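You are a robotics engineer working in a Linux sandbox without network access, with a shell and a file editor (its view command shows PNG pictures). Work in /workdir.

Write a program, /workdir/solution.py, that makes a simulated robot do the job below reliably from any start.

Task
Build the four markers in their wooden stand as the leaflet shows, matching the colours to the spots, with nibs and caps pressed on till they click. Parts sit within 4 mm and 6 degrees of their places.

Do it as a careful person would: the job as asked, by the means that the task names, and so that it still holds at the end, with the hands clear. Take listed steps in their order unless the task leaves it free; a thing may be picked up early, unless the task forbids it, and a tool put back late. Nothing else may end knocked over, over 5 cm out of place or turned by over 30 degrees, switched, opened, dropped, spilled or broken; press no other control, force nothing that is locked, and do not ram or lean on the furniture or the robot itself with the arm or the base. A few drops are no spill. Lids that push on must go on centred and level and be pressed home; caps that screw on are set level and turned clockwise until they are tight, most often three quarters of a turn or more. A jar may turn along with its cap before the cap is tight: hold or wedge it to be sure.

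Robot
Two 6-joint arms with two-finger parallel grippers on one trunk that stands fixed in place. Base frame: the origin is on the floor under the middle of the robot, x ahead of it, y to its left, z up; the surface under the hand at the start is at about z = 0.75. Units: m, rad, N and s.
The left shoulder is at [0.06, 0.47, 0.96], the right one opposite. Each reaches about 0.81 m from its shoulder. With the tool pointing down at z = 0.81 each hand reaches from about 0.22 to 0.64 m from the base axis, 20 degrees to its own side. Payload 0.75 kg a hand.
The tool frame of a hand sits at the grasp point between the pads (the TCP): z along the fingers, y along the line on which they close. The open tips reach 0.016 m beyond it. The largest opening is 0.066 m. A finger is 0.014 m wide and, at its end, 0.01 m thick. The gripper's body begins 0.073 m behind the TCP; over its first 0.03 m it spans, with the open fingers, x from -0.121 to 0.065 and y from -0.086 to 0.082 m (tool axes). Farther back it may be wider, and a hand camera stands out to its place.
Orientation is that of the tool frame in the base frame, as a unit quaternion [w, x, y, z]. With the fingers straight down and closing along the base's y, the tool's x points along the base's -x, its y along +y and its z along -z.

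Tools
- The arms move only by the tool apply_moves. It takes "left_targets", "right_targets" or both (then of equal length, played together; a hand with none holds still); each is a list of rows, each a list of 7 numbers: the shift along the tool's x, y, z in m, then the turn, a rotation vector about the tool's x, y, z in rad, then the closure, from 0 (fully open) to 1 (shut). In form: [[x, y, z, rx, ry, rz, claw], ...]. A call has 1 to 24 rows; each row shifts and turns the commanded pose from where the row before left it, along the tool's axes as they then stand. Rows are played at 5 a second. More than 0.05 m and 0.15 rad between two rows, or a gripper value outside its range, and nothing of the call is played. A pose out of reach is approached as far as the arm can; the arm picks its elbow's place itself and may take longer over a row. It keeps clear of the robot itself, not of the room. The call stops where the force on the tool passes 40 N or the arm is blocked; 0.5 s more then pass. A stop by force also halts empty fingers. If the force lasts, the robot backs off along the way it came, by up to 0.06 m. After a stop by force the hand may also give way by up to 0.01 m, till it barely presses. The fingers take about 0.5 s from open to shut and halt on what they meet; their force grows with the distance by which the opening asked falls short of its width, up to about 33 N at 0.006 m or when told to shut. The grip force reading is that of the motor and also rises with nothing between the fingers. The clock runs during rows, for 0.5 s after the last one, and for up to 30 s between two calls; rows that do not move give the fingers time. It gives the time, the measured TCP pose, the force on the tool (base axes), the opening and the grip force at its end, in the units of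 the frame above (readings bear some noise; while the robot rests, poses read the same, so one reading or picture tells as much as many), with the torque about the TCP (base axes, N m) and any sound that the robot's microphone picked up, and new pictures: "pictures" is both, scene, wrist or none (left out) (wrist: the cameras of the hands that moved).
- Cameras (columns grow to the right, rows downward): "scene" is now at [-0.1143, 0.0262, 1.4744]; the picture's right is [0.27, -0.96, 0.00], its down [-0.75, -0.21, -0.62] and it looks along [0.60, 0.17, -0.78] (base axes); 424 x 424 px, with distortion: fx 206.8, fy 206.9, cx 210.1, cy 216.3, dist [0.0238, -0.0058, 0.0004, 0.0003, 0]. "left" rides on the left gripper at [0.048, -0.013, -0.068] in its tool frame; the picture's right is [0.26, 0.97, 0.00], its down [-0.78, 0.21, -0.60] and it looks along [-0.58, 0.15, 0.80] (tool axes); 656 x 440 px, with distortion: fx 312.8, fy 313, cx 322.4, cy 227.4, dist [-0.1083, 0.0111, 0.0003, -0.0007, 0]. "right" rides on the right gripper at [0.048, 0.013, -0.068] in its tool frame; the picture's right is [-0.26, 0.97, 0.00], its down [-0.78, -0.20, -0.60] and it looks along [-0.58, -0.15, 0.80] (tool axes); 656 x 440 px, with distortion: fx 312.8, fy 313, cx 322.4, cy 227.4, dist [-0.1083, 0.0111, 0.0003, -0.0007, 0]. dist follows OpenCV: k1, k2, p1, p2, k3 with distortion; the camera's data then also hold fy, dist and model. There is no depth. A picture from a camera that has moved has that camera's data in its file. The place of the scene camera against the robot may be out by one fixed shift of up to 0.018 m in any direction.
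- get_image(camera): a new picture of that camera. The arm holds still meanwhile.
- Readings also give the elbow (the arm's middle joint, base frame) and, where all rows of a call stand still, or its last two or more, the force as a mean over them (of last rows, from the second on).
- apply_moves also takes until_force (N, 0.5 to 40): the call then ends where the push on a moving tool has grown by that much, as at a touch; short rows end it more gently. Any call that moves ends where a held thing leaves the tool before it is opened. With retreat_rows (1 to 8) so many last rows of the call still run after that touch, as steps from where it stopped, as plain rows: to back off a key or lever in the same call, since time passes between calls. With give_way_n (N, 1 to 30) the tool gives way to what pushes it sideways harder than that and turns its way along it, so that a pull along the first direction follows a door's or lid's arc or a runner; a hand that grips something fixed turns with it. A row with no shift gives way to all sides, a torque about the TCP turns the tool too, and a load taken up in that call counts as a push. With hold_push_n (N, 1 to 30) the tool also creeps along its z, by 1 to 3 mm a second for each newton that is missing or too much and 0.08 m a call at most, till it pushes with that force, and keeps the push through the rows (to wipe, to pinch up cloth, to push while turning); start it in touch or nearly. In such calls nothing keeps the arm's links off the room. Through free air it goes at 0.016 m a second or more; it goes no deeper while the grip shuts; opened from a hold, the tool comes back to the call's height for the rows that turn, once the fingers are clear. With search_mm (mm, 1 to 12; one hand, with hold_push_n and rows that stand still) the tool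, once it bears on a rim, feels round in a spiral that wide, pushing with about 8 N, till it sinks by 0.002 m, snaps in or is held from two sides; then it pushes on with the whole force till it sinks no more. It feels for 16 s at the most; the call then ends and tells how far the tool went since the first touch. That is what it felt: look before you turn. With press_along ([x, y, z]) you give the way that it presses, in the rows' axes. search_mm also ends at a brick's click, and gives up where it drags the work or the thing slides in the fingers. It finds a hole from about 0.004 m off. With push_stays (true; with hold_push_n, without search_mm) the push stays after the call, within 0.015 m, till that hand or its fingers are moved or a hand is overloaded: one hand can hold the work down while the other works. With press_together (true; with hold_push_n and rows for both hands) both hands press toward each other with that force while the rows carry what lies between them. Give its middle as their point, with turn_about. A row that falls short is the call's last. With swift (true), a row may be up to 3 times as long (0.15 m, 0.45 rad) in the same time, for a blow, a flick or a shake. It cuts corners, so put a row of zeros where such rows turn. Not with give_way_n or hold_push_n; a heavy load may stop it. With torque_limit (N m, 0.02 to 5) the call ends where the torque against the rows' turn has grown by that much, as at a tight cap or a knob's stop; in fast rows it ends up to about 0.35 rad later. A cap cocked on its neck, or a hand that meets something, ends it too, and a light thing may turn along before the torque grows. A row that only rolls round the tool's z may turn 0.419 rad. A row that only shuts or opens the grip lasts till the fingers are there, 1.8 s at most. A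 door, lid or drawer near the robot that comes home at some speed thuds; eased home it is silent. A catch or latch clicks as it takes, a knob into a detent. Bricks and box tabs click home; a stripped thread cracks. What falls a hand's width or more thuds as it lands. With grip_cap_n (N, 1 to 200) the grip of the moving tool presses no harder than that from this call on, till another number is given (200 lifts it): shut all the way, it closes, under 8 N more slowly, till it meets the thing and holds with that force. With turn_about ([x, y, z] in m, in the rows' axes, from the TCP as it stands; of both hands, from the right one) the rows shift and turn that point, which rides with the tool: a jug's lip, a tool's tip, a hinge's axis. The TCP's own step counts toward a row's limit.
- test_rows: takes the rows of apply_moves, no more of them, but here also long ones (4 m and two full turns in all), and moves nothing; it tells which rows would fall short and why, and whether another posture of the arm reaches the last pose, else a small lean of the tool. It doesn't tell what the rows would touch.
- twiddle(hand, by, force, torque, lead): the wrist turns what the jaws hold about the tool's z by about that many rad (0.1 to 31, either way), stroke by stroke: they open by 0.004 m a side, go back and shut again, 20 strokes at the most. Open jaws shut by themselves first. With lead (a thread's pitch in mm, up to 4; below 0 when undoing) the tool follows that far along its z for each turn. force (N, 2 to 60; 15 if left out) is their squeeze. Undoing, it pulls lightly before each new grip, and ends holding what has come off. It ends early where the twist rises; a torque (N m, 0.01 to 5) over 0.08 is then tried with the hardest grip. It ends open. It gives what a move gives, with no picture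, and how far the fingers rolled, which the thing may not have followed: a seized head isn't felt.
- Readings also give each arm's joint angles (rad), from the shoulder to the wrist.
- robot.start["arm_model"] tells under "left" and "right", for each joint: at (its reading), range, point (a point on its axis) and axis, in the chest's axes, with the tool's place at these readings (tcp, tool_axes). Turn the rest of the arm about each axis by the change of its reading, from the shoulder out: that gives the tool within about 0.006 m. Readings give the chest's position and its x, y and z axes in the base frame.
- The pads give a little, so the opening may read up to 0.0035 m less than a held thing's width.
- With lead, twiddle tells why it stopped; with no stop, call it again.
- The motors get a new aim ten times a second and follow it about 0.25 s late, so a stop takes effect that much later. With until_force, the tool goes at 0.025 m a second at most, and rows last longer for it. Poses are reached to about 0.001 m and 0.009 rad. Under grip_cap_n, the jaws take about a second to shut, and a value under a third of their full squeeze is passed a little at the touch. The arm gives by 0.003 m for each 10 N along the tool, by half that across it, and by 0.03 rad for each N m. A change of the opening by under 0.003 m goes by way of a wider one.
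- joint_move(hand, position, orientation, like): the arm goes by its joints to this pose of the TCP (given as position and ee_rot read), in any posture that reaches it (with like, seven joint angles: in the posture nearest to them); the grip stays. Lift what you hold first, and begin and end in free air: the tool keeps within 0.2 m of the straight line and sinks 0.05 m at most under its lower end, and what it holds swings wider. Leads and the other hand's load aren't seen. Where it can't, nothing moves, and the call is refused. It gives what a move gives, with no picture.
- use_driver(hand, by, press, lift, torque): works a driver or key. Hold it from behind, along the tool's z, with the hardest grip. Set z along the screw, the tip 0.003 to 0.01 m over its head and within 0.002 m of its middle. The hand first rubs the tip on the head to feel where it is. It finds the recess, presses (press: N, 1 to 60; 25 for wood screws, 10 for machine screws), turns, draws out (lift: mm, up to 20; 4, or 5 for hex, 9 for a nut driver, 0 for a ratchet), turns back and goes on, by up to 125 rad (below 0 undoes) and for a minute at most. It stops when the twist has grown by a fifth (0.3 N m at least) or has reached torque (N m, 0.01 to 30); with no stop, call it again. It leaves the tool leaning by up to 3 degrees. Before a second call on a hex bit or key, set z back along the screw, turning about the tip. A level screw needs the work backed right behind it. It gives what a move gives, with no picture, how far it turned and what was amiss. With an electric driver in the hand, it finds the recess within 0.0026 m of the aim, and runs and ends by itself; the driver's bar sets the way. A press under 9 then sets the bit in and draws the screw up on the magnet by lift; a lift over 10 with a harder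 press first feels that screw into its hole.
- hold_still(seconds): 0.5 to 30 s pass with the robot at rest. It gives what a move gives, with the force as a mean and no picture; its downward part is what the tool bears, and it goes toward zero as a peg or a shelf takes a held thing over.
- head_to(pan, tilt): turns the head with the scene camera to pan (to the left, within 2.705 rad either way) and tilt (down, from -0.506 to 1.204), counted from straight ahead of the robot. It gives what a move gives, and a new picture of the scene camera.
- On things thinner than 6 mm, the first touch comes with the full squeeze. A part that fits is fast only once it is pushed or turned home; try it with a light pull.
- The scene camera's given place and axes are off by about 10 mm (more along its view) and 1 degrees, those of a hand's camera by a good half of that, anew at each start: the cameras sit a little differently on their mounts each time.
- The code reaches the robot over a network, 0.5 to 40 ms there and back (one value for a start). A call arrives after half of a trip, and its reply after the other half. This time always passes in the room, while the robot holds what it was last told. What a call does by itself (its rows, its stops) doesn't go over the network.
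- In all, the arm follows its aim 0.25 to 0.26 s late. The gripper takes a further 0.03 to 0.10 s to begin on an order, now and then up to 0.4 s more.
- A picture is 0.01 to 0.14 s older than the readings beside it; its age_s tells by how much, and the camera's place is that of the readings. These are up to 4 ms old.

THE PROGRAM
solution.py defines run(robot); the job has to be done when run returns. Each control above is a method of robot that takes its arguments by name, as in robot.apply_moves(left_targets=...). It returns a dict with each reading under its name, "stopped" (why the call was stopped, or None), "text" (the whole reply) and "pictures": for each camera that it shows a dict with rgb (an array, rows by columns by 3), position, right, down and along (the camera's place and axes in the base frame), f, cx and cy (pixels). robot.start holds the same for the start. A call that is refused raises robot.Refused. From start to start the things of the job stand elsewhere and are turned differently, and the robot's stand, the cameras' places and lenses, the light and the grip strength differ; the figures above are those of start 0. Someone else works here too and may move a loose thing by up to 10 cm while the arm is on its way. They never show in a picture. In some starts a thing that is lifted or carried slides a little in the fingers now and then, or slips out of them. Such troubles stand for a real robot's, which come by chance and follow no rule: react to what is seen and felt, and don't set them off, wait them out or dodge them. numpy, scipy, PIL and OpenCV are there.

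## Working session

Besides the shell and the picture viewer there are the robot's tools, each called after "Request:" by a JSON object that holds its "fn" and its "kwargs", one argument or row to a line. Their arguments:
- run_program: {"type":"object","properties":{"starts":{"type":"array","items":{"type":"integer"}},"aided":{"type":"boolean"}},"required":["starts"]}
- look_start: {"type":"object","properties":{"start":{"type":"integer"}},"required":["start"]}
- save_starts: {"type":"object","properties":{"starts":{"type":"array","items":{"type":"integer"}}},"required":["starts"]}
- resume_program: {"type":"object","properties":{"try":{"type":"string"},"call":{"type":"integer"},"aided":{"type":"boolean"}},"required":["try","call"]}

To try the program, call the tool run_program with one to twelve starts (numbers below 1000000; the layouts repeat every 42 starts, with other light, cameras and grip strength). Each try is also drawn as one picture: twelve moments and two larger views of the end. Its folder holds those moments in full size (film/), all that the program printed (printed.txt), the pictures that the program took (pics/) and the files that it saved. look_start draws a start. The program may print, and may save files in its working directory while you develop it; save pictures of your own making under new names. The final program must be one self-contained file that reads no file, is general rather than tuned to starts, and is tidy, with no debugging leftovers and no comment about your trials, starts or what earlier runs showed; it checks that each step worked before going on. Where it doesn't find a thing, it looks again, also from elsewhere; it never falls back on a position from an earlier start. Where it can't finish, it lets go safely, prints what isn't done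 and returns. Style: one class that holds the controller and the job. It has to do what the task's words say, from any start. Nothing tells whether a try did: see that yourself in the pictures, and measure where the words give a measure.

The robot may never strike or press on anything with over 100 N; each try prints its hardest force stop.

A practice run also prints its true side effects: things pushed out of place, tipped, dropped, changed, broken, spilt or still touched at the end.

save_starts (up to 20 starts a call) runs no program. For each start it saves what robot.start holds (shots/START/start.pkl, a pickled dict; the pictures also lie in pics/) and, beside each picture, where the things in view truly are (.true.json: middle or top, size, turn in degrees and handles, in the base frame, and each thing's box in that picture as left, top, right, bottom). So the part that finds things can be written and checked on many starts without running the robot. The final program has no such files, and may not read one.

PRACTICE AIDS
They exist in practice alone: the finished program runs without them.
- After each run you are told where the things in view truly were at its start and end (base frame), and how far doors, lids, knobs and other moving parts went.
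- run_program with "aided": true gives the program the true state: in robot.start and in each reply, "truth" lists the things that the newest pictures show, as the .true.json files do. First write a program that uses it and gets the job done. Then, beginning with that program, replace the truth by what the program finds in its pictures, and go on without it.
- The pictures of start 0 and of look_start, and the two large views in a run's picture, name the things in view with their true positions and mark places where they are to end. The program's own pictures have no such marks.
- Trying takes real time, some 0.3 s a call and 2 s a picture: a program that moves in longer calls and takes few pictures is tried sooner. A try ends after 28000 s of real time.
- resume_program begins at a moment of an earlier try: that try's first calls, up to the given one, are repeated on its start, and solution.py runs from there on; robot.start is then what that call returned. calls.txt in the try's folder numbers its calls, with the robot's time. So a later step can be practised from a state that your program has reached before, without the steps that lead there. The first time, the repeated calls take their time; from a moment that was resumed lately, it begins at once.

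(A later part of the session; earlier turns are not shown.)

```bash
cd /workdir; cat src/d_move.py
```

```text
    # -------------------------------------------------------------------------------------- moving

    def reading_for(self, arm, T, near):
        """The joint readings at which the tool truly has the pose T."""
        q = joints_for(arm.side, T, near)
        if np.isnan(q).any():
            raise Setback(f"the {arm.side} arm cannot reach there")
        return q - self.joint_error(arm, chain(arm.side, q).load)

    def command_for(self, arm, q):
        """The command that brings the joints to rest at q, coming the way of their heading."""
        return q - joint_lag(chain(arm.side, q).load, arm.heading) - np.where(arm.heading > 0, *arm.trim)

    def play(self, arm, commands, **options):
        """Plays joint commands as rows. Returns the last reply."""
        rows, closure = [], 1 - arm.opening / FULL_OPENING
        for command in commands:
            whole = step_between(chain(arm.side, arm.command).T, chain(arm.side, command).T)
            count = int(max(norm(whole[:3]) / 0.04, norm(whole[3:]) / 0.12)) + 1
            poses = [chain(arm.side, q).T for q in np.linspace(arm.command, command, count + 1)]
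            rows += [[*step_between(A, B).tolist(), closure] for A, B in zip(poses, poses[1:])]
            arm.command = command
        for first in range(0, len(rows), 24):
            reply = self.robot.apply_moves(**{arm.side + "_targets": rows[first:first + 24]}, **options)
            self.check(arm, reply)
        return reply

    def check(self, arm, reply):
        """Reads the reply to a move, and gives up the step if it was stopped or lost its part."""
        self.read(reply)
        if reply["stopped"]:
            arm.command = self.command_for(arm, arm.q)
        if arm.held and arm.width < 2 * RADIUS[arm.held.kind] - 5 * MM:
            part, arm.held = arm.held, None
            self.put(part, None, part.T, np.zeros(6))
            part.lost = True
            raise Setback(f"the {name_of(part)} slipped out")
        if reply["stopped"]:
            raise Setback(reply["stopped"])

    def set_opening(self, arm, opening):
        arm.opening = min(opening, FULL_OPENING)
        return self.play(arm, [arm.command] * 2)

    def drive(self, arm, goal, pace=15 * MM, free=True, **options):
        """Moves the tool straight to goal, pace at a row. In free air it learns from its miss."""
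        start, q, command, commands = arm.T, arm.q, arm.command, []
        step, moved = step_between(start, goal), np.zeros(6, bool)
        count = int(max(norm(step[:3]), norm(step[3:]) / 5) / pace) + 1
        for share in np.arange(1, count + 1) / count:
            aim = self.reading_for(arm, start @ motion(step * share), q)
            moves = abs(aim - q) > 1.1e-3
            turning = moves & (np.sign(aim - q) != arm.heading)
            arm.heading = np.where(moves, np.sign(aim - q), arm.heading)
            if turning.any():
                command = np.where(turning, self.command_for(arm, q), command)
                commands.append(command)
            q, moved = np.where(moves, aim, q), moved | moves
            command = np.where(moves, self.command_for(arm, q), command)
            commands.append(command)
        reply = self.play(arm, commands + [command] * 2, **options)
        if free:
            arm.trim += 0.5 * (arm.q - q) * moved * np.where([arm.heading > 0, arm.heading < 0], 1, 0.4)
        return reply

    def swing(self, arm, q):
        """Moves by the joints to the readings q."""
        arm.heading = np.where(q > arm.q, 1, -1)
        arm.trim[:] = 0
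        command = self.command_for(arm, q)
        T = chain(arm.side, command).T
        try:
            reply = self.robot.joint_move(
                hand=arm.side, position=T[:3, 3].tolist(),
                orientation=np.roll(Rotation.from_matrix(T[:3, :3]).as_quat(), 1).tolist(),
                like=np.insert(command * JOINT_SIGNS[arm.side], 2, 0).tolist())
        except self.robot.Refused:
            self.play(arm, np.linspace(arm.command, command, 8)[1:])
        else:
            arm.command = command
            self.check(arm, reply)

    def above(self, arm, T, level):
        """T lifted to a level and drawn in toward the shoulder as far as the reach requires."""
        T = raised(T, max(level - T[2, 3], 0))
        for _ in range(40):
            if joints_for(arm.side, T)[2] > 0.5:
                break
            inward = (SHOULDER[arm.side] - T[:3, 3] + HAND * T[:3, 2]) * [1, 1, 0]
            T = pose(inward * 5 * MM / norm(inward)) @ T
        return T

    def travel(self, arm, goal):
        """Brings the tool to goal by the lowest way that leads over everything."""
        for level in np.arange(0.88, 1.2, 0.03):
            start, end = self.above(arm, arm.T, level), self.above(arm, goal, level)
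            way = np.linspace(joints_for(arm.side, start, arm.q), joints_for(arm.side, end), 13)
            poses = np.array([chain(arm.side, q).T for q in way])
            if self.clearance(self.hand_balls(arm), poses, [arm]).min() > 22 * MM:
                break
        else:
            raise Setback("no free way")
        if norm(step_between(arm.T, start)[:3]) > 4 * MM:
            self.drive(arm, start, 25 * MM)
        q = self.reading_for(arm, end, way[-1])
        for leg in np.linspace(arm.q, q, 2 + int(abs(q - arm.q).max() / 1.1))[1:]:
            self.swing(arm, leg)
        if norm(step_between(end, goal)[:3]) > 4 * MM:
            self.drive(arm, goal, 20 * MM)

    def other(self, arm):
        return self.arms[arm is self.arms[0]]

    def park(self, arm):
        """Takes an arm out of the way, to its own side."""
        outward = np.sign(SHOULDER[arm.side][1])
        if arm.T[1, 3] * outward < 0.5:
            self.travel(arm, pose([0.3, 0.56 * outward, 1.06], tool_axes(0.3 * outward, 0.2)))

    def rise(self, arm, level, pace=10 * MM):
        if arm.T[2, 3] < level - 2 * MM:
            self.drive(arm, self.above(arm, arm.T, level), pace)

    # ------------------------------------------------------------------------------------ planning

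    def hand_balls(self, arm):
        balls = gripper_balls(arm.side, round(arm.opening, 3))
        if arm.held:
            part = part_balls(arm.held.kind)
            balls = np.vstack([balls, np.c_[apply(arm.held.base, part[:, :3]), part[:, 3]]])
        return balls

    def clearance(self, balls, poses, ignore):
        """For each pose, the least gap between the balls and the things on the bench.

        Fingertips have to come close to whatever lies on the table, so that counts as 3 mm smaller.
        """
        centres, radii = apply(poses, balls[:, :3]), balls[:, 3]
        gaps = centres[..., 2] - TABLE + 3 * MM
        for thing in self.solids():
            if thing in ignore or (thing.parent in ignore and thing.parent in self.arms):
                continue
            offsets = centres - apply(thing.T, thing.shape.middle)
            close = np.einsum("...i,...i", offsets, offsets) < (thing.shape.radius + radii + 25 * MM) ** 2
            local = apply(inv(thing.T), centres[close])
            gap = np.min([(local @ walls[:, :3].T - walls[:, 3]).max(1) for walls in thing.shape.solids], 0)
            gaps[close] = np.minimum(gaps[close], gap + 3 * MM * (thing.parent is None and thing is not self.stand))
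        return (gaps - radii).min(-1)

    def merit(self, arm, poses, opening, lift, ignore):
        """How well the arm can work at each pose and up to lift above it: 1 at best."""
        low = joints_for(arm.side, poses)
        Q = np.stack([low, joints_for(arm.side, raised(poses, lift), low)])
        wrist = norm((poses[..., :3, 3] - HAND * poses[..., :3, 2] - SHOULDER[arm.side])[..., :2], axis=-1)
        elbow, bend = Q[..., 2].min(0), np.min(Q[..., 4] * np.sign(low[..., 4]), 0)
        room = np.minimum(Q - JOINT_RANGE[0], JOINT_RANGE[1] - Q).min((0, -1))
        margin = np.min([(elbow - 0.45) / 0.3, (bend - 0.12) / 0.25, room / 0.15 - 0.5, (wrist - 0.14) / 0.05], 0)
        fit = margin > 0
        gap = self.clearance(gripper_balls(arm.side, round(opening, 3)), poses[fit], ignore)
        margin[fit] = np.minimum(margin[fit], (gap - 2 * MM) / (6 * MM))
        comfort = np.minimum(margin, 1) - 0.08 * abs(low[..., 3]) - 0.15 * ramp(elbow, 1.3, 0.5)
        return np.where(margin > 0, comfort, -np.inf)

    def best_turns(self, arm, part, poses, grip, opening, lift):
        """For a part at each pose, the merit and the angle of the best turn of a grip about its axis."""
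        spins = np.arange(0, 360, 90 if part.kind == "barrel" else 15) * DEG
        from_above = np.arctan2(-poses[:, 2, 1], -poses[:, 2, 0])
        if part.kind == "barrel":
            from_above = np.round(from_above / (90 * DEG)) * 90 * DEG
        spins = np.where(poses[:, 2, 2, None] > 0.5, spins, from_above[:, None])
        turns = np.tile(np.eye(4), (*spins.shape, 1, 1))
        turns[..., :3, :3] = Rotation.from_rotvec(spins.reshape(-1, 1) * UP).as_matrix().reshape(*spins.shape, 3, 3)
        merits = self.merit(arm, poses[:, None] @ turns @ grip, opening, lift, [part, *self.arms])
        return merits.max(1), spins[range(len(poses)), merits.argmax(1)]

    def takings(self, part, sources):
        """Each way to take a part, with its merit and its turn about the part for each source pose."""
        width = 2 * RADIUS[part.kind]
        if sources is None:
            yield part.parent, inv(part.base), [(None, np.ones(1), np.zeros(1))]
            return
        for arm, (tilt, height, depth) in product(self.arms, GRIPS[part.kind]):
            grip = pose(height * MM * UP, tool_axes(0, tilt * DEG)) @ pose([-2 * MM, 0, -depth * MM])
            ways = []
            for room in (16 * MM, 10 * MM, 7 * MM):
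                merits, spins = self.best_turns(arm, part, sources, grip, width + room, LIFT[part.kind])
                if merits.max() > -np.inf:
                    ways.append((width + room, merits - 4000 * (room - 16 * MM) ** 2, spins))
                if merits.min() > 0.7:
                    break
            if ways:
                yield arm, grip, ways

    def plan_moves(self, part, seats, sources=None):
        """The best way to bring a part to each seat, or from each of several poses to one seat."""
        if sources is None and part.parent not in self.arms:
            sources = part.T[None]
        count = len(seats) if len(seats) > 1 or sources is None else len(sources)
        plans = [Record(merit=-np.inf)] * count
        targets, entry = np.array([seat_pose(seat) for seat in seats]), seats[0].entry
        for arm, grip, ways in self.takings(part, sources):
            cost = abs(np.arccos(-grip[2, 2]) / DEG - 25) / 90 if entry else 0
            for drop in seats[0].drops:
                setting, turns = self.best_turns(arm, part, raised(targets, drop), grip,
                                                 2 * RADIUS[part.kind] + 8 * MM, entry + 12 * MM - drop)
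                for opening, taking, spins in ways:
                    merits = taking + setting - cost - 8 * drop
                    for k in np.flatnonzero(merits > [plan.merit for plan in plans]):
                        i, j = k % len(spins), k % len(seats)
                        plans[k] = Record(merit=merits[k], part=part, arm=arm, opening=opening, seat=seats[j],
                                          drop=drop, grip=upright(yaw=spins[i]) @ grip,
                                          end=raised(targets[j], drop) @ upright(yaw=turns[j]) @ grip)
        return plans

    def resting_places(self, part):
        """Groups of places, the safest first, where a part can wait for another grip or hand."""
        if part.kind in RACK_ROWS:
            x, z = RACK_ROWS[part.kind]
            taken = [other.T[:3, 3] for other in self.parts if not other.lost]
            yield [Record(parent=self.rack, base=pose([x, y, z]), entry=24.7 * MM - z, drops=[0], hole=None)
                   for y in RACK_COLUMNS if norm(taken - apply(self.rack.T, [x, y, z]), axis=1).min() > 0.02]
        spots = [np.array([x, y, TABLE]) for x in self.rack.T[0, 3] + np.arange(-0.08, 0.11, 0.03)
                 for y in np.arange(self.rack.T[1, 3], self.tray.T[1, 3] + 0.05, 0.03)]
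        yaws = {"barrel": (0, 30, 60), "cartridge": ()}.get(part.kind, [0])
        standing = [upright(spot, yaw * DEG) for spot in spots for yaw in yaws]
        lying = [laid(part.kind, spot + RADIUS[part.kind] * UP, yaw * DEG)
                 for spot in spots for yaw in range(0, 360, 45)]
        for poses in (standing, lying):
            poses = np.reshape(poses, (-1, 4, 4))
            free = self.clearance(part_balls(part.kind), raised(poses, 15 * MM), [part, *self.arms]) > 15 * MM
            yield [Record(parent=None, base=T, entry=0, drops=[0], hole=None) for T in poses[free]]

    def plan_relay(self, part, seat):
        """The first half of the best way to a seat by way of a resting place."""
        best = Record(merit=-np.inf)
        for places in filter(None, self.resting_places(part)):
            firsts = [plan for plan in self.plan_moves(part, places) if plan.merit > -np.inf]
            sources = np.array([seat_pose(plan.seat) for plan in firsts])
            for first, second in zip(firsts, self.plan_moves(part, [seat], sources) if firsts else []):
                first.merit = min(first.merit, second.merit) + 0.1 * (first.merit + second.merit) - 0.6
                best = max(best, first, key=lambda plan: plan.merit)
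            if best.merit > 0:
                break
        return best

    def seat_of(self, kind, hole):
        """Where a part belongs: the frame that bears it, its pose there, and its way in."""
        low, high = SEATS[kind]
        if kind == "barrel":
            parent, base = self.stand, pose([*HOLES[hole, :2], low])
        else:
            parent, base = self.parts[self.hole_colours[hole]], pose(low * UP)
        return Record(parent=parent, base=base, entry=high - low, drops=np.array(DROPS[kind]) * MM, hole=hole)

    def open_holes(self, kind):
        return [hole for hole in range(4) if not any(part.kind == kind and part.hole == hole for part in self.parts)]

    def next_move(self, kind):
        """The move that is easiest and least in the way of those that are still to come."""
        held = [arm.held for arm in self.arms if arm.held]
        parts = held or [part for part in self.parts if part.kind == kind and part.hole is None and not part.lost]
        pairs = [(part, self.seat_of(kind, hole)) for hole in self.open_holes(kind) for part in parts
                 if part.colour in (DARK, self.hole_colours[hole])]
        plans = [self.plan_moves(part, [seat])[0] for part, seat in pairs if not (held and part.failures % 4 == 3)]
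        plans = [plan for plan in plans if plan.merit > -np.inf]
        best = {plan.seat.hole: plan for plan in sorted(plans, key=lambda plan: plan.merit)}.values()

        def blocks(plan, later):
            hand = gripper_balls(later.arm.side, 2 * RADIUS[kind] + 8 * MM)
            centres = apply(seat_pose(plan.seat), part_balls(kind)[:, :3])
            gaps = norm(apply(later.end, hand[:, :3]) - centres[:, None], axis=2) - hand[:, 3] - RADIUS[kind]
            return plan is not later and gaps.min() < 7 * MM

        options = [(plan.merit - 3 * sum(blocks(plan, later) for later in best), plan)
                   for plan in best if plan.merit > 0.3]
        if not options:
            relays = [self.plan_relay(part, seat) for part, seat in pairs]
            options = [(plan.merit, plan) for plan in (*best, *relays) if plan.merit > -np.inf]
        if not options:
            raise Setback(f"no way to bring a {kind} to its place")
        return max(options, key=lambda option: option[0])[1]

    def viewpoint(self, arm, target, yaw, tilt, distance):
        """The tool's pose at which its camera has a point in the free upper part of its picture."""
        axes, mount = tool_axes(yaw, tilt), np.array(CAMERA_MOUNT[arm.side][:3])
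        return pose(target - axes @ (mount + distance * np.array([-0.36, -9 * mount[1], 0.92])), axes)

    def side_view(self, holder, target, low):
        """A pose from which the other hand sees a point while the holder comes down to low."""
        arm = self.other(holder)
        ways = np.array(list(product(np.arange(-120, 121, 10) * DEG, (25 * DEG, 40 * DEG), (0.22, 0.26, 0.3, 0.36))))
        poses = np.array([self.viewpoint(arm, target, *way) for way in ways])
        balls, shift = self.hand_balls(arm), pose(holder.T[:3, 3] - low[:3, 3])
        gaps = np.minimum(self.clearance(balls, poses, [arm]), self.clearance(balls, shift @ poses, [arm]))
        across = abs(np.sin(ways[:, 0] - np.arctan2(low[1, 2], low[0, 2])))
        merits = self.merit(arm, poses, FULL_OPENING, 0, self.arms) + across - 4 * ways[:, 2] + 0.5 * ways[:, 1]
        merits[gaps < 30 * MM] = -np.inf
        return poses[merits.argmax()] if merits.max() > -np.inf else None
```

```bash
cd /workdir; cat src/e_job.py; cat dev/tail.py dev/x0.py dev/x1.py
```

```text
    # --------------------------------------------------------------------------------- taking stock

    def look_down(self, arm, place, yaw=0.0, tilt=0.0, distance=0.34):
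        """Looks at a place on the table, more aslant than asked if the reach requires it."""
        self.park(self.other(arm))
        for more in np.arange(0, 41, 5) * DEG:
            T = self.viewpoint(arm, np.r_[place[:2], TABLE], yaw, tilt + more, distance)
            if joints_for(arm.side, T)[2] > 0.5:
                break
        self.travel(arm, self.above(arm, T, 0))
        self.play(arm, [arm.command] * 2)
        return self.look(arm)

    def look_at(self, arm, place, swerve, tilt, distance=0.31):
        """Like look_down, with swerve and tilt in degrees from the arm's own direction."""
        bearing = np.arctan2(*(place[:2] - SHOULDER[arm.side][:2])[::-1])
        return self.look_down(arm, place, bearing + swerve * DEG, tilt * DEG, distance)

    def add_kit(self):
        self.stand, self.rack = (self.add_frame(kind, None, pose(), np.zeros(6), SHAPES[kind])
                                 for kind in ("stand", "rack"))
        self.parts = [self.add_frame("barrel", None, pose(), np.zeros(6), SHAPES["barrel"], colour)
                      for colour in range(4)]
        self.parts += [self.add_frame(kind, self.rack, pose([x, y, z]), IN_RACK, SHAPES[kind],
                                      DARK if kind == "nib" else VIVID)
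                       for kind, (x, z) in RACK_ROWS.items() for y in RACK_COLUMNS]
        for thing in (self.stand, self.rack, *self.parts):
            thing.lost, thing.hole, thing.failures = thing.parent is None, None, 0
        self.refresh()

    def discover(self, view):
        """Searches a picture for whatever of the kit is unknown."""
        for finger in view.camera.parent.fingers:
            finger.seen = finger.seen or (self.match(view, finger) or 0) >= GOOD_FIT
        if self.stand.seen and self.hole_colours is None:
            self.hole_colours = self.read_colours(view, apply(self.stand.T, SPOTS + MM * UP))
        for kind in RACK_ROWS:
            row = [part for part in self.parts if part.kind == kind and part.colour == VIVID]
            if row and self.rack.seen:
                tops = np.array([apply(part.T, 0.8 * LENGTH[kind] * UP) for part in row])
                for part, colour in zip(row, self.read_colours(view, tops) or ()):
                    part.colour = colour
        for part in self.parts:
            if part.lost and self.leaflet:
                self.find(view, part)

    def scan(self, arm, y, found):
        """Looks at the mat around one side coordinate until found() holds. Returns the last view."""
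        for shift, distance in (((-2, 0), 36), ((-8, 0), 33), ((4, 0), 33), ((-2, 5), 29), ((-2, -5), 29),
                                ((-10, 6), 33), ((-10, -6), 33), ((6, 6), 33), ((6, -6), 33)):
            place = np.array([self.mat[:, 0].mean(), y]) + np.array(shift) / 100
            view = self.look_down(arm, place, distance=distance / 100)
            self.discover(view)
            if found():
                return view
        raise Setback("a part of the kit was not found")

    def survey(self):
        """Finds the kit, and learns the errors of both arms from several views of it."""
        left, right = self.arms
        for arm in self.arms:
            self.swing(arm, joints_for(arm.side, self.above(arm, arm.T, 1.05)))
        self.mat = self.find_mat(self.robot.start["pictures"]["scene"])
        for pan, tilt in ((0.15, 0.9), (0.5, 0.8), (-0.2, 1.0)):
            if self.mat is None:
                self.park(left)
                self.mat = self.find_mat(self.robot.head_to(pan=pan, tilt=tilt)["pictures"]["scene"])
        if self.mat is None:
            raise Setback("the kit's mat was not found")
        self.add_kit()
        views = [self.scan(right, self.mat[0, 1] + 0.11, lambda: all(part.colour != VIVID for part in self.parts))]
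        for swerve, tilt in ((-35, 20), (35, 20)):
            self.look_at(right, self.rack.T[:3, 3], swerve, tilt)
        views.append(self.scan(left, self.mat[:, 1].mean(), lambda: self.hole_colours))
        self.find_leaflet(views)
        for swerve, tilt in ((-35, 20), (35, 20)):
            self.look_at(left, self.stand.T[:3, 3], swerve, tilt)
        self.scan(left, self.mat[1, 1] - 0.12, lambda: not any(part.lost for part in self.parts))
        barrels = np.array([apply(part.T, part.shape.middle) for part in self.parts[:4]])
        self.tray = self.add_frame("tray", None, pose([*barrels[:, :2].mean(0), TABLE]), np.zeros(6),
                                   wooden_block(55, np.ptp(barrels[:, 1]) / 2 / MM + 35, 15))
        self.refresh()
        for arm, block in ((left, self.rack), (right, self.stand)):
            for swerve in (0, 25, -25):
                self.look_at(arm, block.T[:3, 3], swerve, 0, 0.33)
                if block.seen:
                    break
            else:
                raise Setback(f"the two cameras do not agree on the {block.kind}")
        self.calibrated = True

    def search(self, thing):
        """Looks for a lost thing, from where it was last seen outward."""
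        last = thing.T[:3, 3].copy()
        places = sorted(product(self.rack.T[0, 3] + np.array([-0.07, 0.09]), np.arange(-0.3, 0.6, 0.17)),
                        key=lambda place: norm(place - last[:2]))
        holders = [arm for arm in self.arms if arm.held]
        for count, place in enumerate([last, last, *places]):
            arm = (holders or [self.arms[int(place[1] < 0)]])[0]
            view = self.look_at(arm, np.array(place), (-30, 30)[count % 2], -10, 0.34)
            if self.find(view, thing):
                return
        raise Setback(f"the {name_of(thing)} was not found")

    # ------------------------------------------------------------------------------------- the job

    def pick(self, plan):
        arm, part = plan.arm, plan.part

        def goal(height):
            return self.above(arm, raised(part.T @ plan.grip, height), 0)

        self.park(self.other(arm))
        over = top_of(part) + 28 * MM - goal(0)[2, 3]
        self.travel(arm, goal(over + 10 * MM))
        arm.opening = plan.opening
        for height in (over, 12 * MM):
            self.drive(arm, goal(height))
            self.look(arm)
            if part.seen is False:
                part.lost = True
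                raise Setback(f"the {name_of(part)} is not where it was")
        self.drive(arm, goal(0), 6 * MM)
        self.set_opening(arm, 0)
        if not -4 * MM < arm.width - 2 * RADIUS[part.kind] < 2 * MM:
            raise Setback(f"the fingers did not close on the {name_of(part)}")
        self.take_hold(arm, part)
        self.rise(arm, arm.T[2, 3] + LIFT[part.kind], 6 * MM)
        self.look(arm)

    def take_hold(self, arm, part):
        """The pads centre the part between them and turn it flat against themselves."""
        T = inv(arm.T) @ part.T
        axis = T[:3, 2] * [1, 0, 1] / norm(T[:3, 2] * [1, 0, 1])
        across = np.array([0.0, 1.0, 0.0])
        held = pose(T[:3, 3] * [1, 0, 1], np.c_[np.cross(across, axis), across, axis])
        arm.held = part
        self.put(part, arm, held, np.zeros(6))
        M = adjoint(pose(-(axis @ held[:3, 3]) * UP)) * [0.7 * MM, 0.3 * MM, 0.7 * MM, 0.7 * DEG, 1.2 * DEG, 0.5 * DEG]
        self.covariance[np.ix_(part.slots, part.slots)] = M @ M.T

    def tool_over(self, plan, height):
        """The tool's pose that holds the part at a height over its seat."""
        T = seat_pose(plan.seat)
        spin = yaw_of(inv(T) @ plan.end @ plan.part.base)
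        if plan.part.kind == "barrel":
            spin = np.round(spin / (90 * DEG)) * 90 * DEG
        return raised(T @ upright(yaw=spin), height) @ inv(plan.part.base)

    def miss(self, plan):
        """From the seat to the lower end of the part."""
        return plan.part.T[:3, 3] - seat_pose(plan.seat)[:3, 3]

    def line_up(self, plan):
        """Brings the part to just above its seat, with the other hand looking on from the side."""
        arm, part, seat = plan.arm, plan.part, plan.seat
        place, grip = seat_pose(seat), part.base
        self.park(self.other(arm))
        tallest = max([top_of(other) for other in self.parts if other.hole is not None] + [place[2, 3] + seat.entry])
        self.travel(arm, self.above(arm, self.tool_over(plan, tallest + 22 * MM - place[2, 3]), 0))
        side = self.side_view(arm, place[:3, 3] + (seat.entry + 10 * MM) * UP, self.tool_over(plan, plan.drop))
        watchers = [arm]
        if side is not None:
            self.travel(self.other(arm), side)
            self.play(self.other(arm), [self.other(arm).command] * 2)
            watchers.append(self.other(arm))
        for count, height in enumerate((None, 12, 4, 9, 4, 9, 4)):
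            if height:
                self.drive(arm, self.tool_over(plan, seat.entry + height * MM), (15 if height == 12 else 5) * MM)
            if height == 9:
                continue
            self.unsettle(part, 0.3, 0.4)
            for watcher in watchers[-1 if height == 4 else 0:]:
                self.look(watcher)
                if self.stand.seen is False and watcher is watchers[-1]:
                    self.stand.lost = True
                    raise Setback("the stand is not where it was")
            moved, slid = step_between(place, seat_pose(seat)), step_between(grip, part.base)
            if max(norm(moved[:3]), norm(slid[:3])) > 8 * MM or max(norm(moved[3:]), norm(slid[3:])) > 7 * DEG:
                raise Setback(f"the {name_of(part)} or its seat has shifted")
            if height == 4 and norm(self.miss(plan)[:2]) < 1.5 * MM:
                break
        return watchers[-1]

    def lower(self, plan):
        """Lowers the part in steps, each of which it has to follow; nibs and caps till they click."""
        arm, part, seat = plan.arm, plan.part, plan.seat
        pressed = seat.hole is not None and part.kind in ("nib", "cap")
        end, clicks = 3 * MM if pressed else plan.drop, self.clicks
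        for height in [*np.arange(seat.entry - 8 * MM, end + 4 * MM, -12 * MM), end]:
            self.drive(arm, self.tool_over(plan, height), 4 * MM, free=False)
            if self.miss(plan)[2] > height + 4.5 * MM:
                if self.miss(plan)[2] < seat.entry - 25 * MM:
                    break
                raise Setback(f"the {name_of(part)} did not go in")
        if pressed:
            for height in np.arange(-1, -30, -3) * MM:
                if self.clicks == clicks:
                    self.drive(arm, self.tool_over(plan, height), 3 * MM, free=False)
            if self.clicks == clicks:
                raise Setback(f"the {name_of(part)} did not click")

    def let_go(self, plan):
        arm, part, seat = plan.arm, plan.part, plan.seat
        spin = np.round(yaw_of(inv(seat_pose(seat)) @ part.T) / (90 * DEG)) * 90 * DEG
        if seat.hole is None:
            deviations = IN_RACK if seat.parent else spread(2, 0.1, 0.2, 3)
        else:
            deviations = IN_STAND if part.kind == "barrel" else ON_BARREL
        arm.held, part.hole = None, seat.hole
        self.put(part, seat.parent, seat.base @ upright(yaw=spin), deviations, np.eye(3))
        self.unsettle(self.stand, 1, 0.5)
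        self.set_opening(arm, 2 * RADIUS[part.kind] + 10 * MM)
        self.rise(arm, top_of(part) + 32 * MM)
        self.set_opening(arm, FULL_OPENING)

    def move(self, plan):
        """Takes a part to its seat and makes sure that it is there."""
        part = plan.part
        if part.parent is not plan.arm:
            self.pick(plan)
        watcher = self.line_up(plan)
        self.lower(plan)
        self.let_go(plan)
        self.look(watcher)
        if part.seen is False and (part.hole is None or part.kind in ("barrel", "cartridge")):
            part.lost, part.hole = True, None
            raise Setback(f"the {name_of(part)} did not stay in its place")

    def regroup(self):
        """After a setback: frees the hands and finds what has gone astray."""
        for arm in self.arms:
            if not arm.held and arm.opening == 0:
                self.set_opening(arm, arm.width + 14 * MM)
            self.rise(arm, min(arm.T[2, 3] + 60 * MM, 0.98), 6 * MM)
            if not arm.held:
                self.set_opening(arm, FULL_OPENING)
        for thing in (self.stand, *self.parts):
            if thing.lost:
                self.search(thing)

    def build(self):
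        setbacks, troubled = 0, False
        for kind in ("barrel", "cartridge", "nib", "cap"):
            while self.open_holes(kind):
                plan = None
                try:
                    if troubled:
                        self.regroup()
                    plan = self.next_move(kind)
                    self.move(plan)
                    troubled = False
                except (Setback, self.robot.Refused) as setback:
                    print(f"Setback: {setback}")
                    setbacks, troubled = setbacks + 1, True
                    if plan:
                        plan.part.failures += 1
                    if setbacks > 12:
                        raise Setback("too many setbacks") from None
        for arm in self.arms:
            self.park(arm)


def run(robot):
    builder = MarkerBuilder(robot)
    builder.survey()
    builder.build()


# ============================ development tail
import pickle, os, time, glob, traceback
np.set_printoptions(precision=1, suppress=True, linewidth=200, formatter={'float': '{:.1f}'.format})
import sys, types
sys.modules['devmod'] = types.ModuleType('devmod'); sys.modules['devmod'].Record = Record; Record.__module__ = 'devmod'
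NOTES = []
def print(*a, **k):
    import builtins
    if str(a[0]).startswith(('Setback', 'Traceback')): NOTES.append('#%d ' % CALLS[0] + str(a[0])[-110:].replace('Setback: ', ''))
    if __name__ == 'ld' or str(a[0]).startswith(('SUMMARY', 't=')): builtins.print(*a, **k)
    if __name__ != 'ld':
        with open('dev.txt', 'a') as f: builtins.print(*a, **k, file=f)
CALLS = [0]
def truth_pose(t):
    R = turn(UP * t['yaw'] * DEG)
    if t['name'].endswith('barrel') and t['tilt'] > 45: R = R @ turn([-np.pi / 2, 0, 0])
    return pose(np.array(t['centre']) - R[:, 2] * t['size'][2] / 2, R)
def draw(B, view, sc=2):
    im = cv2.resize((view.image * 255).astype(np.uint8), None, fx=sc, fy=sc, interpolation=cv2.INTER_CUBIC)
    for t in B.solids():
        if t.kind == 'palm': continue
        e = visible_edges(view, view.camera.T, t, [s for s in B.solids() if s is not view.camera.parent.palm])
        if not len(e.points): continue
        find_edges(view, e, 3); _, w, _ = edge_errors(view, inv(view.camera.T) @ t.T, e, .8)
        for p, k in zip(e.pixels, w): cv2.circle(im, tuple(int(round(x)) for x in (p + .5) * sc - .5), 1, (0, 255, 0) if k > .5 else (255, 0, 0), -1)
    return im
class Proxy:
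    def __init__(self, robot, n=0):
        self.r, self.n, self.start, self.Refused, self.truth, self.t, self.log = robot, n, robot.start, robot.Refused, {}, 0, []
    def __getattr__(self, name):
        def call(*a, **k):
            try: m = getattr(self.r, name)(*a, **k)
            except self.Refused as e:
                self.log.append((self.n, 'refused', k, str(e))); print('   refused after #%d' % self.n, e); NOTES.append('#%d refused' % self.n); raise
            self.n += 1; CALLS[0] = self.n
            self.last = m
            if m.get('truth'): self.truth = m['truth']
            self.t = m.get('t', self.t)
            self.log.append((self.n, name, k, {a: b for a, b in m.items() if a not in ('pictures', 'arm_model')}))
            extra = [l for l in m.get('text', '').split('\n') if l and not l.startswith(('t:', 'left_', 'right_', 'chest', 'head', 'left joints allow', 'right joints allow'))]
            if name != 'get_image' and (extra or m.get('stopped')): print('   #%d' % self.n, m.get('stopped'), extra)
            return m
        return call
def nm(p): return (COLOUR_NAMES[p.colour][:2] if p.colour < 4 else '') + p.kind[:4]
def truth_of(B, p):
    c = [t for t in B.robot.truth if t['name'].endswith(p.kind) and (p.colour >= 4 or t['name'].startswith(COLOUR_NAMES[p.colour]))]
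    mid = apply(p.T, p.shape.middle)
    return min(c, key=lambda t: norm(t['centre'] - mid)) if c else None
def err(B, p):
    t = truth_of(B, p)
    return '%s e%s' % (nm(p), (apply(p.T, p.shape.middle) - t['centre']) * 1000) + ' z%.0f t%s' % (t['centre'][2] * 1000 - 750 - t['size'][2] * 500, t['tilt']) if t else nm(p) + ' ?'
class Dev(MarkerBuilder):
    verbose, focus, overlay, saving = 1, None, False, True
    def look(self, arm):
        T0 = arm.T.copy(); t0 = time.process_time()
        self.shares = {}
        view = super().look(arm)
        if self.overlay and self.overlay(self.robot.n): cv2.imwrite('/tmp/o%03d.jpg' % self.robot.n, draw(self, view)[..., ::-1])
        if self.verbose:
            f = self.focus
            print(' #%d look %s jump%s' % (self.robot.n, arm.side[0], (arm.T[:3, 3] - T0[:3, 3]) * 1000), 'R%s S%s n%d' % (*('?YN'[(t.seen is not None) + (t.seen is False)] for t in (self.rack, self.stand)), sum(bool(p.seen) for p in self.parts)), 'miss', [nm(p) for p in self.parts if p.seen is False],
                  '' if f is None else '%s sh%s' % (err(self, f), self.shares.get(id(f))), err(self, self.stand) if not self.stand.lost else '')
        return view
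    def match(self, view, thing, least=GOOD_FIT, guess=None):
        s = super().match(view, thing, least, guess)
        if self.verbose > 2: print('      match', nm(thing), 'least %.2f' % least, guess is not None, s and round(float(s), 2))
        if hasattr(self, 'shares'): self.shares[id(thing)] = s and round(float(s), 2)
        return s
    def drive(self, arm, goal, *a, **k):
        r = super().drive(arm, goal, *a, **k)
        if self.verbose > 1:
            print(' #%d drive miss%s rot%s F%s' % (self.robot.n, (arm.T[:3, 3] - goal[:3, 3]) * 1000, step_between(goal, arm.T)[3:] / DEG, r[arm.side + '_force']))
        return r
    def set_opening(self, arm, opening):
        r = super().set_opening(arm, opening)
        if self.verbose > 1: print(' #%d opening %.1f -> %.1f F%s' % (self.robot.n, opening * 1000, arm.width * 1000, r[arm.side + '_grasp_force']))
        return r
    def move(self, plan):
        self.focus, self.job = plan.part, plan
        self.save()
        print('MOVE #%d' % self.robot.n, nm(plan.part), plan.arm.side, 'tilt %.0f h %.0f drop %.0f hole %s merit %.2f t=%.0f' % (np.arccos(-plan.grip[2, 2]) / DEG, plan.grip[2, 3] * 1000, plan.drop * 1000, plan.seat.hole, plan.merit, self.robot.t))
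        return super().move(plan)
    def lower(self, plan):
        t = truth_of(self, plan.part)
        print('  LOWER #%d est miss' % self.robot.n, self.miss(plan)[:2] * 1000)
        return super().lower(plan)
    def regroup(self):
        self.save(); print('REGROUP #%d' % self.robot.n)
        return super().regroup()
    def save(self):
        if not self.saving: return
        d = {k: v for k, v in self.__dict__.items() if k not in ('robot', 'reply', 'overlay')}
        pickle.dump(d, open('s%03d.pkl' % self.robot.n, 'wb'))
def begin(robot, resume=None):
    if resume:
        B = Dev.__new__(Dev); B.__dict__.update(pickle.load(open('/workdir/runs/%s/s%03d.pkl' % resume, 'rb'))); B.robot = Proxy(robot, resume[1])
        if 'left_width' in robot.start: B.read(robot.start)
    else:
        B = Dev(Proxy(robot)); B.robot.log.append((0, 'start', {}, {a: b for a, b in robot.start.items() if a not in ('pictures', 'arm_model')}))
    return B
def run(robot):
    B = begin(robot, RESUME)
    try: main(B)
    except Exception: print(traceback.format_exc()[-700:])
    finally: print('SUMMARY', [l for l in NOTES]); pickle.dump(B.robot.log, open('log.pkl', 'wb')); print('t=%.0f calls=%d cpu=%.0f' % (B.robot.t, B.robot.n, time.process_time()))
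RESUME=None
def main(B):
    B.survey(); print('SURVEYED t=%.0f'%B.robot.t)
    B.build()
RESUME=None
def main(B):
    B.survey(); print('SURVEYED t=%.0f'%B.robot.t)
    NOTES.append('pics %d ' % sum(e[1]=='get_image' for e in B.robot.log) + ' '.join(err(B,p).split(' z')[0] for p in [B.stand]+B.parts[:4]))
    B.save()
```

```bash
cd /workdir; ls runs | tail -20; cat dev/q3.py dev/ld.py dev/rp.py dev/sub.py; python dev/q3.py 019_start0 470 497
```

```text
012_start0
013_start0
014_start0
015_start0
016_start0
017_start0
018_start0
018_start1
018_start3
018_start5
019_start0
019_start1
021_start1
021_start15
021_start27
021_start32
021_start38
021_start43
021_start51
021_start6
from ld import *
L=log(sys.argv[1]); a,b=int(sys.argv[2]),int(sys.argv[3])
np.set_printoptions(formatter={'float':'{:.1f}'.format})
for n,name,k,m in L:
    if a<=n<=b and name not in('get_image','refused','head_to','start'):
        side=k.get('hand') or [a for a in k if 'targets' in a][0][:-8]
        rows=np.array(k.get(side+'_targets',[[0]*7]))
        R=Rotation.from_quat(np.roll(m[side+'_ee_rot'],-1))
        print(n,name[:5],side[0],'t',m.get('t'),np.array(m[side+'_position'])*1000,'cmd',R.apply(rows[:,:3].sum(0))*1000,'F',m.get(side+'_force'),'w %.1f'%(m[side+'_width']*1000),np.round(np.delete(m[side+'_joint angles'],2),2).tolist(),len(rows),m.get('heard') or '',m.get('stopped') or '')
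import sys,pickle,types,os
OWN_CODE=os.environ.get('CODE')
if OWN_CODE: src=open('/workdir/runs/%s/solution.py'%OWN_CODE).read()
else: src=''.join(open('/workdir/src/'+f).read() for f in('a_head.py','b_filter.py','c_see.py','d_move.py','e_job.py'))+open('/workdir/dev/tail.py').read()
open('/tmp/all.py','w').write(src)
exec(compile(src,'/tmp/all.py','exec'))
def load(run,n):
    B=Dev.__new__(Dev); B.__dict__.update(pickle.load(open('/workdir/runs/%s/s%03d.pkl'%(run,n),'rb'))); return B
def log(run): return pickle.load(open('/workdir/runs/%s/log.pkl'%run,'rb'))
import json
from PIL import Image
def pics(run):
    return [f for f in sorted(glob.glob('/workdir/runs/%s/pics/*.png'%run),key=lambda f:int(os.path.basename(f).split('_')[0])) if not os.path.basename(f).startswith('000')]
def picmap(run):
    n=[e[0] for e in log(run) if e[1] in('get_image','head_to')]; P=pics(run)
    return dict(zip(n[::-1],P[::-1]))
def loadpic(f):
    p=json.load(open(f[:-4]+'.json')); p['rgb']=np.array(Image.open(f).convert('RGB')); return p
class End(BaseException): pass
class Fake:
    class Refused(Exception): pass
    def __init__(s,run,n0=0,n1=10**9):
        L=log(run); s.P=picmap(run); s.n1=n1
        s.start=[e[3] for e in L if e[1]!='refused' and 'left_width' in e[3]][0]
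        if os.path.exists('/workdir/runs/%s/pics/000_scene.png'%run): s.start=dict(s.start,pictures={'scene':loadpic('/workdir/runs/%s/pics/000_scene.png'%run)})
        s.L=[e for e in L if e[0]>n0 or (e[0]==n0 and e[1]=='refused')]
    def __getattr__(s,name):
        def call(**k):
            if not s.L or s.L[0][0]>s.n1: raise End()
            n,nm_,k0,m=s.L.pop(0)
            if nm_=='refused': raise s.Refused(m)
            if nm_!=name: print('DIVERGED at',n,nm_,name); raise End()
            m=dict(m)
            if n in s.P: m['pictures']={k.get('camera','scene'):loadpic(s.P[n])}
            return m
        return call
# rp.py run from to [overlay calls]: replays a run (CODE=run uses its own code)
from ld import *
run,n0,n1=sys.argv[1],int(sys.argv[2]),int(sys.argv[3]); want=[int(a) for a in sys.argv[4:]]
F=Fake(run,n0,n1)
if n0: B=load(run,n0); B.robot=Proxy(F,n0)
else: B=Dev(Proxy(F))
B.saving=False; B.overlay=lambda n:n in want; B.verbose=int(os.environ.get('V',1))
try:
    if not n0: B.survey()
    B.build()
except End: pass
def sub(f,a,b,n=1):
    s=open('/workdir/'+f).read(); assert s.count(a)>=1,(f,a); assert n==0 or s.count(a)==n,(f,a,s.count(a)); open('/workdir/'+f,'w').write(s.replace(a,b))
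def cut(f,a,b,new):
    s=open('/workdir/'+f).read(); i=s.index(a); j=s.index(b,i); open('/workdir/'+f,'w').write(s[:i]+new+s[j:])
472 apply r t 686.6 [396.2 182.0 898.9] cmd [5.4 12.3 -43.6] F [-11.0, -23.0, 0.2] w 18.7 [1.08, 1.1, 0.48, 0.07, 0.79, -0.08] 7  
475 apply r t 689.8 [394.4 182.1 895.9] cmd [-1.3 1.1 24.6] F [11.2, 20.4, -2.0] w 18.7 [1.08, 1.07, 0.56, 0.08, 0.73, -0.09] 5  
477 apply r t 691.9 [394.0 180.2 893.0] cmd [-1.2 -4.9 -30.9] F [-13.4, -25.7, -0.4] w 18.7 [1.08, 1.07, 0.56, 0.08, 0.74, -0.09] 4  
478 apply r t 693.2 [397.7 184.6 891.2] cmd [1.3 2.0 -2.3] F [-11.0, -22.4, -0.4] w 18.6 [1.08, 1.09, 0.53, 0.07, 0.73, -0.08] 4  
480 apply r t 695.4 [393.9 178.9 893.8] cmd [-1.2 0.1 34.0] F [15.3, 28.4, -2.6] w 18.6 [1.08, 1.07, 0.56, 0.07, 0.74, -0.09] 4  
481 apply r t 696.8 [396.8 181.5 891.7] cmd [3.9 -1.7 -31.6] F [-2.3, -3.5, 2.8] w 18.6 [1.08, 1.07, 0.57, 0.07, 0.71, -0.09] 4  
483 apply r t 700.0 [397.5 182.1 879.0] cmd [-4.4 -0.2 -18.8] F [2.6, 4.1, 4.6] w 18.6 [1.08, 1.08, 0.58, 0.08, 0.69, -0.09] 8  
484 apply r t 702.0 [394.5 182.8 867.5] cmd [0.1 -0.1 -10.9] F [3.0, 5.0, 4.6] w 18.6 [1.08, 1.1, 0.59, 0.08, 0.67, -0.09] 7  
485 apply r t 703.7 [396.4 184.2 872.5] cmd [4.4 1.6 29.5] F [14.3, 26.8, -0.3] w 18.6 [1.08, 1.09, 0.6, 0.08, 0.65, -0.09] 6  
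486 apply r t 705.9 [397.1 185.0 871.9] cmd [-1.7 -3.9 -36.2] F [-8.6, -15.4, 6.5] w 18.6 [1.08, 1.09, 0.6, 0.08, 0.64, -0.09] 8  
487 apply r t 708.1 [397.4 185.5 871.6] cmd [-0.1 -0.1 -3.0] F [7.3, 14.2, 11.5] w 18.6 [1.08, 1.1, 0.59, 0.09, 0.63, -0.09] 8  
488 apply r t 710.4 [398.8 186.8 870.8] cmd [0.7 -0.5 -2.9] F [7.0, 13.5, 8.1] w 18.6 [1.08, 1.1, 0.59, 0.08, 0.62, -0.09] 9  
489 apply r t 713.0 [399.2 184.7 864.3] cmd [-1.1 -0.5 -3.1] F [11.0, 22.2, 10.0] w 18.6 [1.08, 1.1, 0.61, 0.09, 0.62, -0.1] 10  
490 apply r t 715.4 [399.2 185.5 864.9] cmd [1.1 0.3 -2.6] F [1.1, 3.2, 8.9] w 18.6 [1.08, 1.1, 0.62, 0.08, 0.6, -0.09] 9  
491 apply r t 718.2 [399.0 185.9 865.0] cmd [-1.3 -0.5 -3.8] F [1.2, 3.1, 11.0] w 18.6 [1.08, 1.11, 0.6, 0.09, 0.62, -0.1] 11  
492 apply r t 721.2 [398.8 188.0 863.9] cmd [0.6 0.6 -1.8] F [9.0, 18.4, 12.7] w 18.6 [1.08, 1.11, 0.61, 0.1, 0.59, -0.1] 12 snap 
493 apply r t 722.3 [398.1 182.3 844.0] cmd [0.0 -0.0 0.0] F [-1.1, -2.0, 2.8] w 29.7 [1.08, 1.13, 0.62, 0.08, 0.6, -0.09] 2  
494 apply r t 725.3 [394.2 178.6 913.7] cmd [1.5 1.9 111.9] F [-1.3, -0.1, -7.1] w 29.7 [1.08, 1.05, 0.53, 0.07, 0.79, -0.08] 12  
495 apply r t 726.5 [395.3 179.2 919.1] cmd [-0.0 -0.0 -0.0] F [16.8, 30.2, -0.2] w 65.9 [1.08, 1.04, 0.54, 0.07, 0.78, -0.08] 2  
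497 apply l t 729.7 [243.3 219.7 1055.2] cmd [-0.4 -2.5 99.7] F [-0.4, -1.9, -8.6] w 66.1 [1.24, -0.47, 2.18, -0.57, 1.03, 1.15] 7  
```

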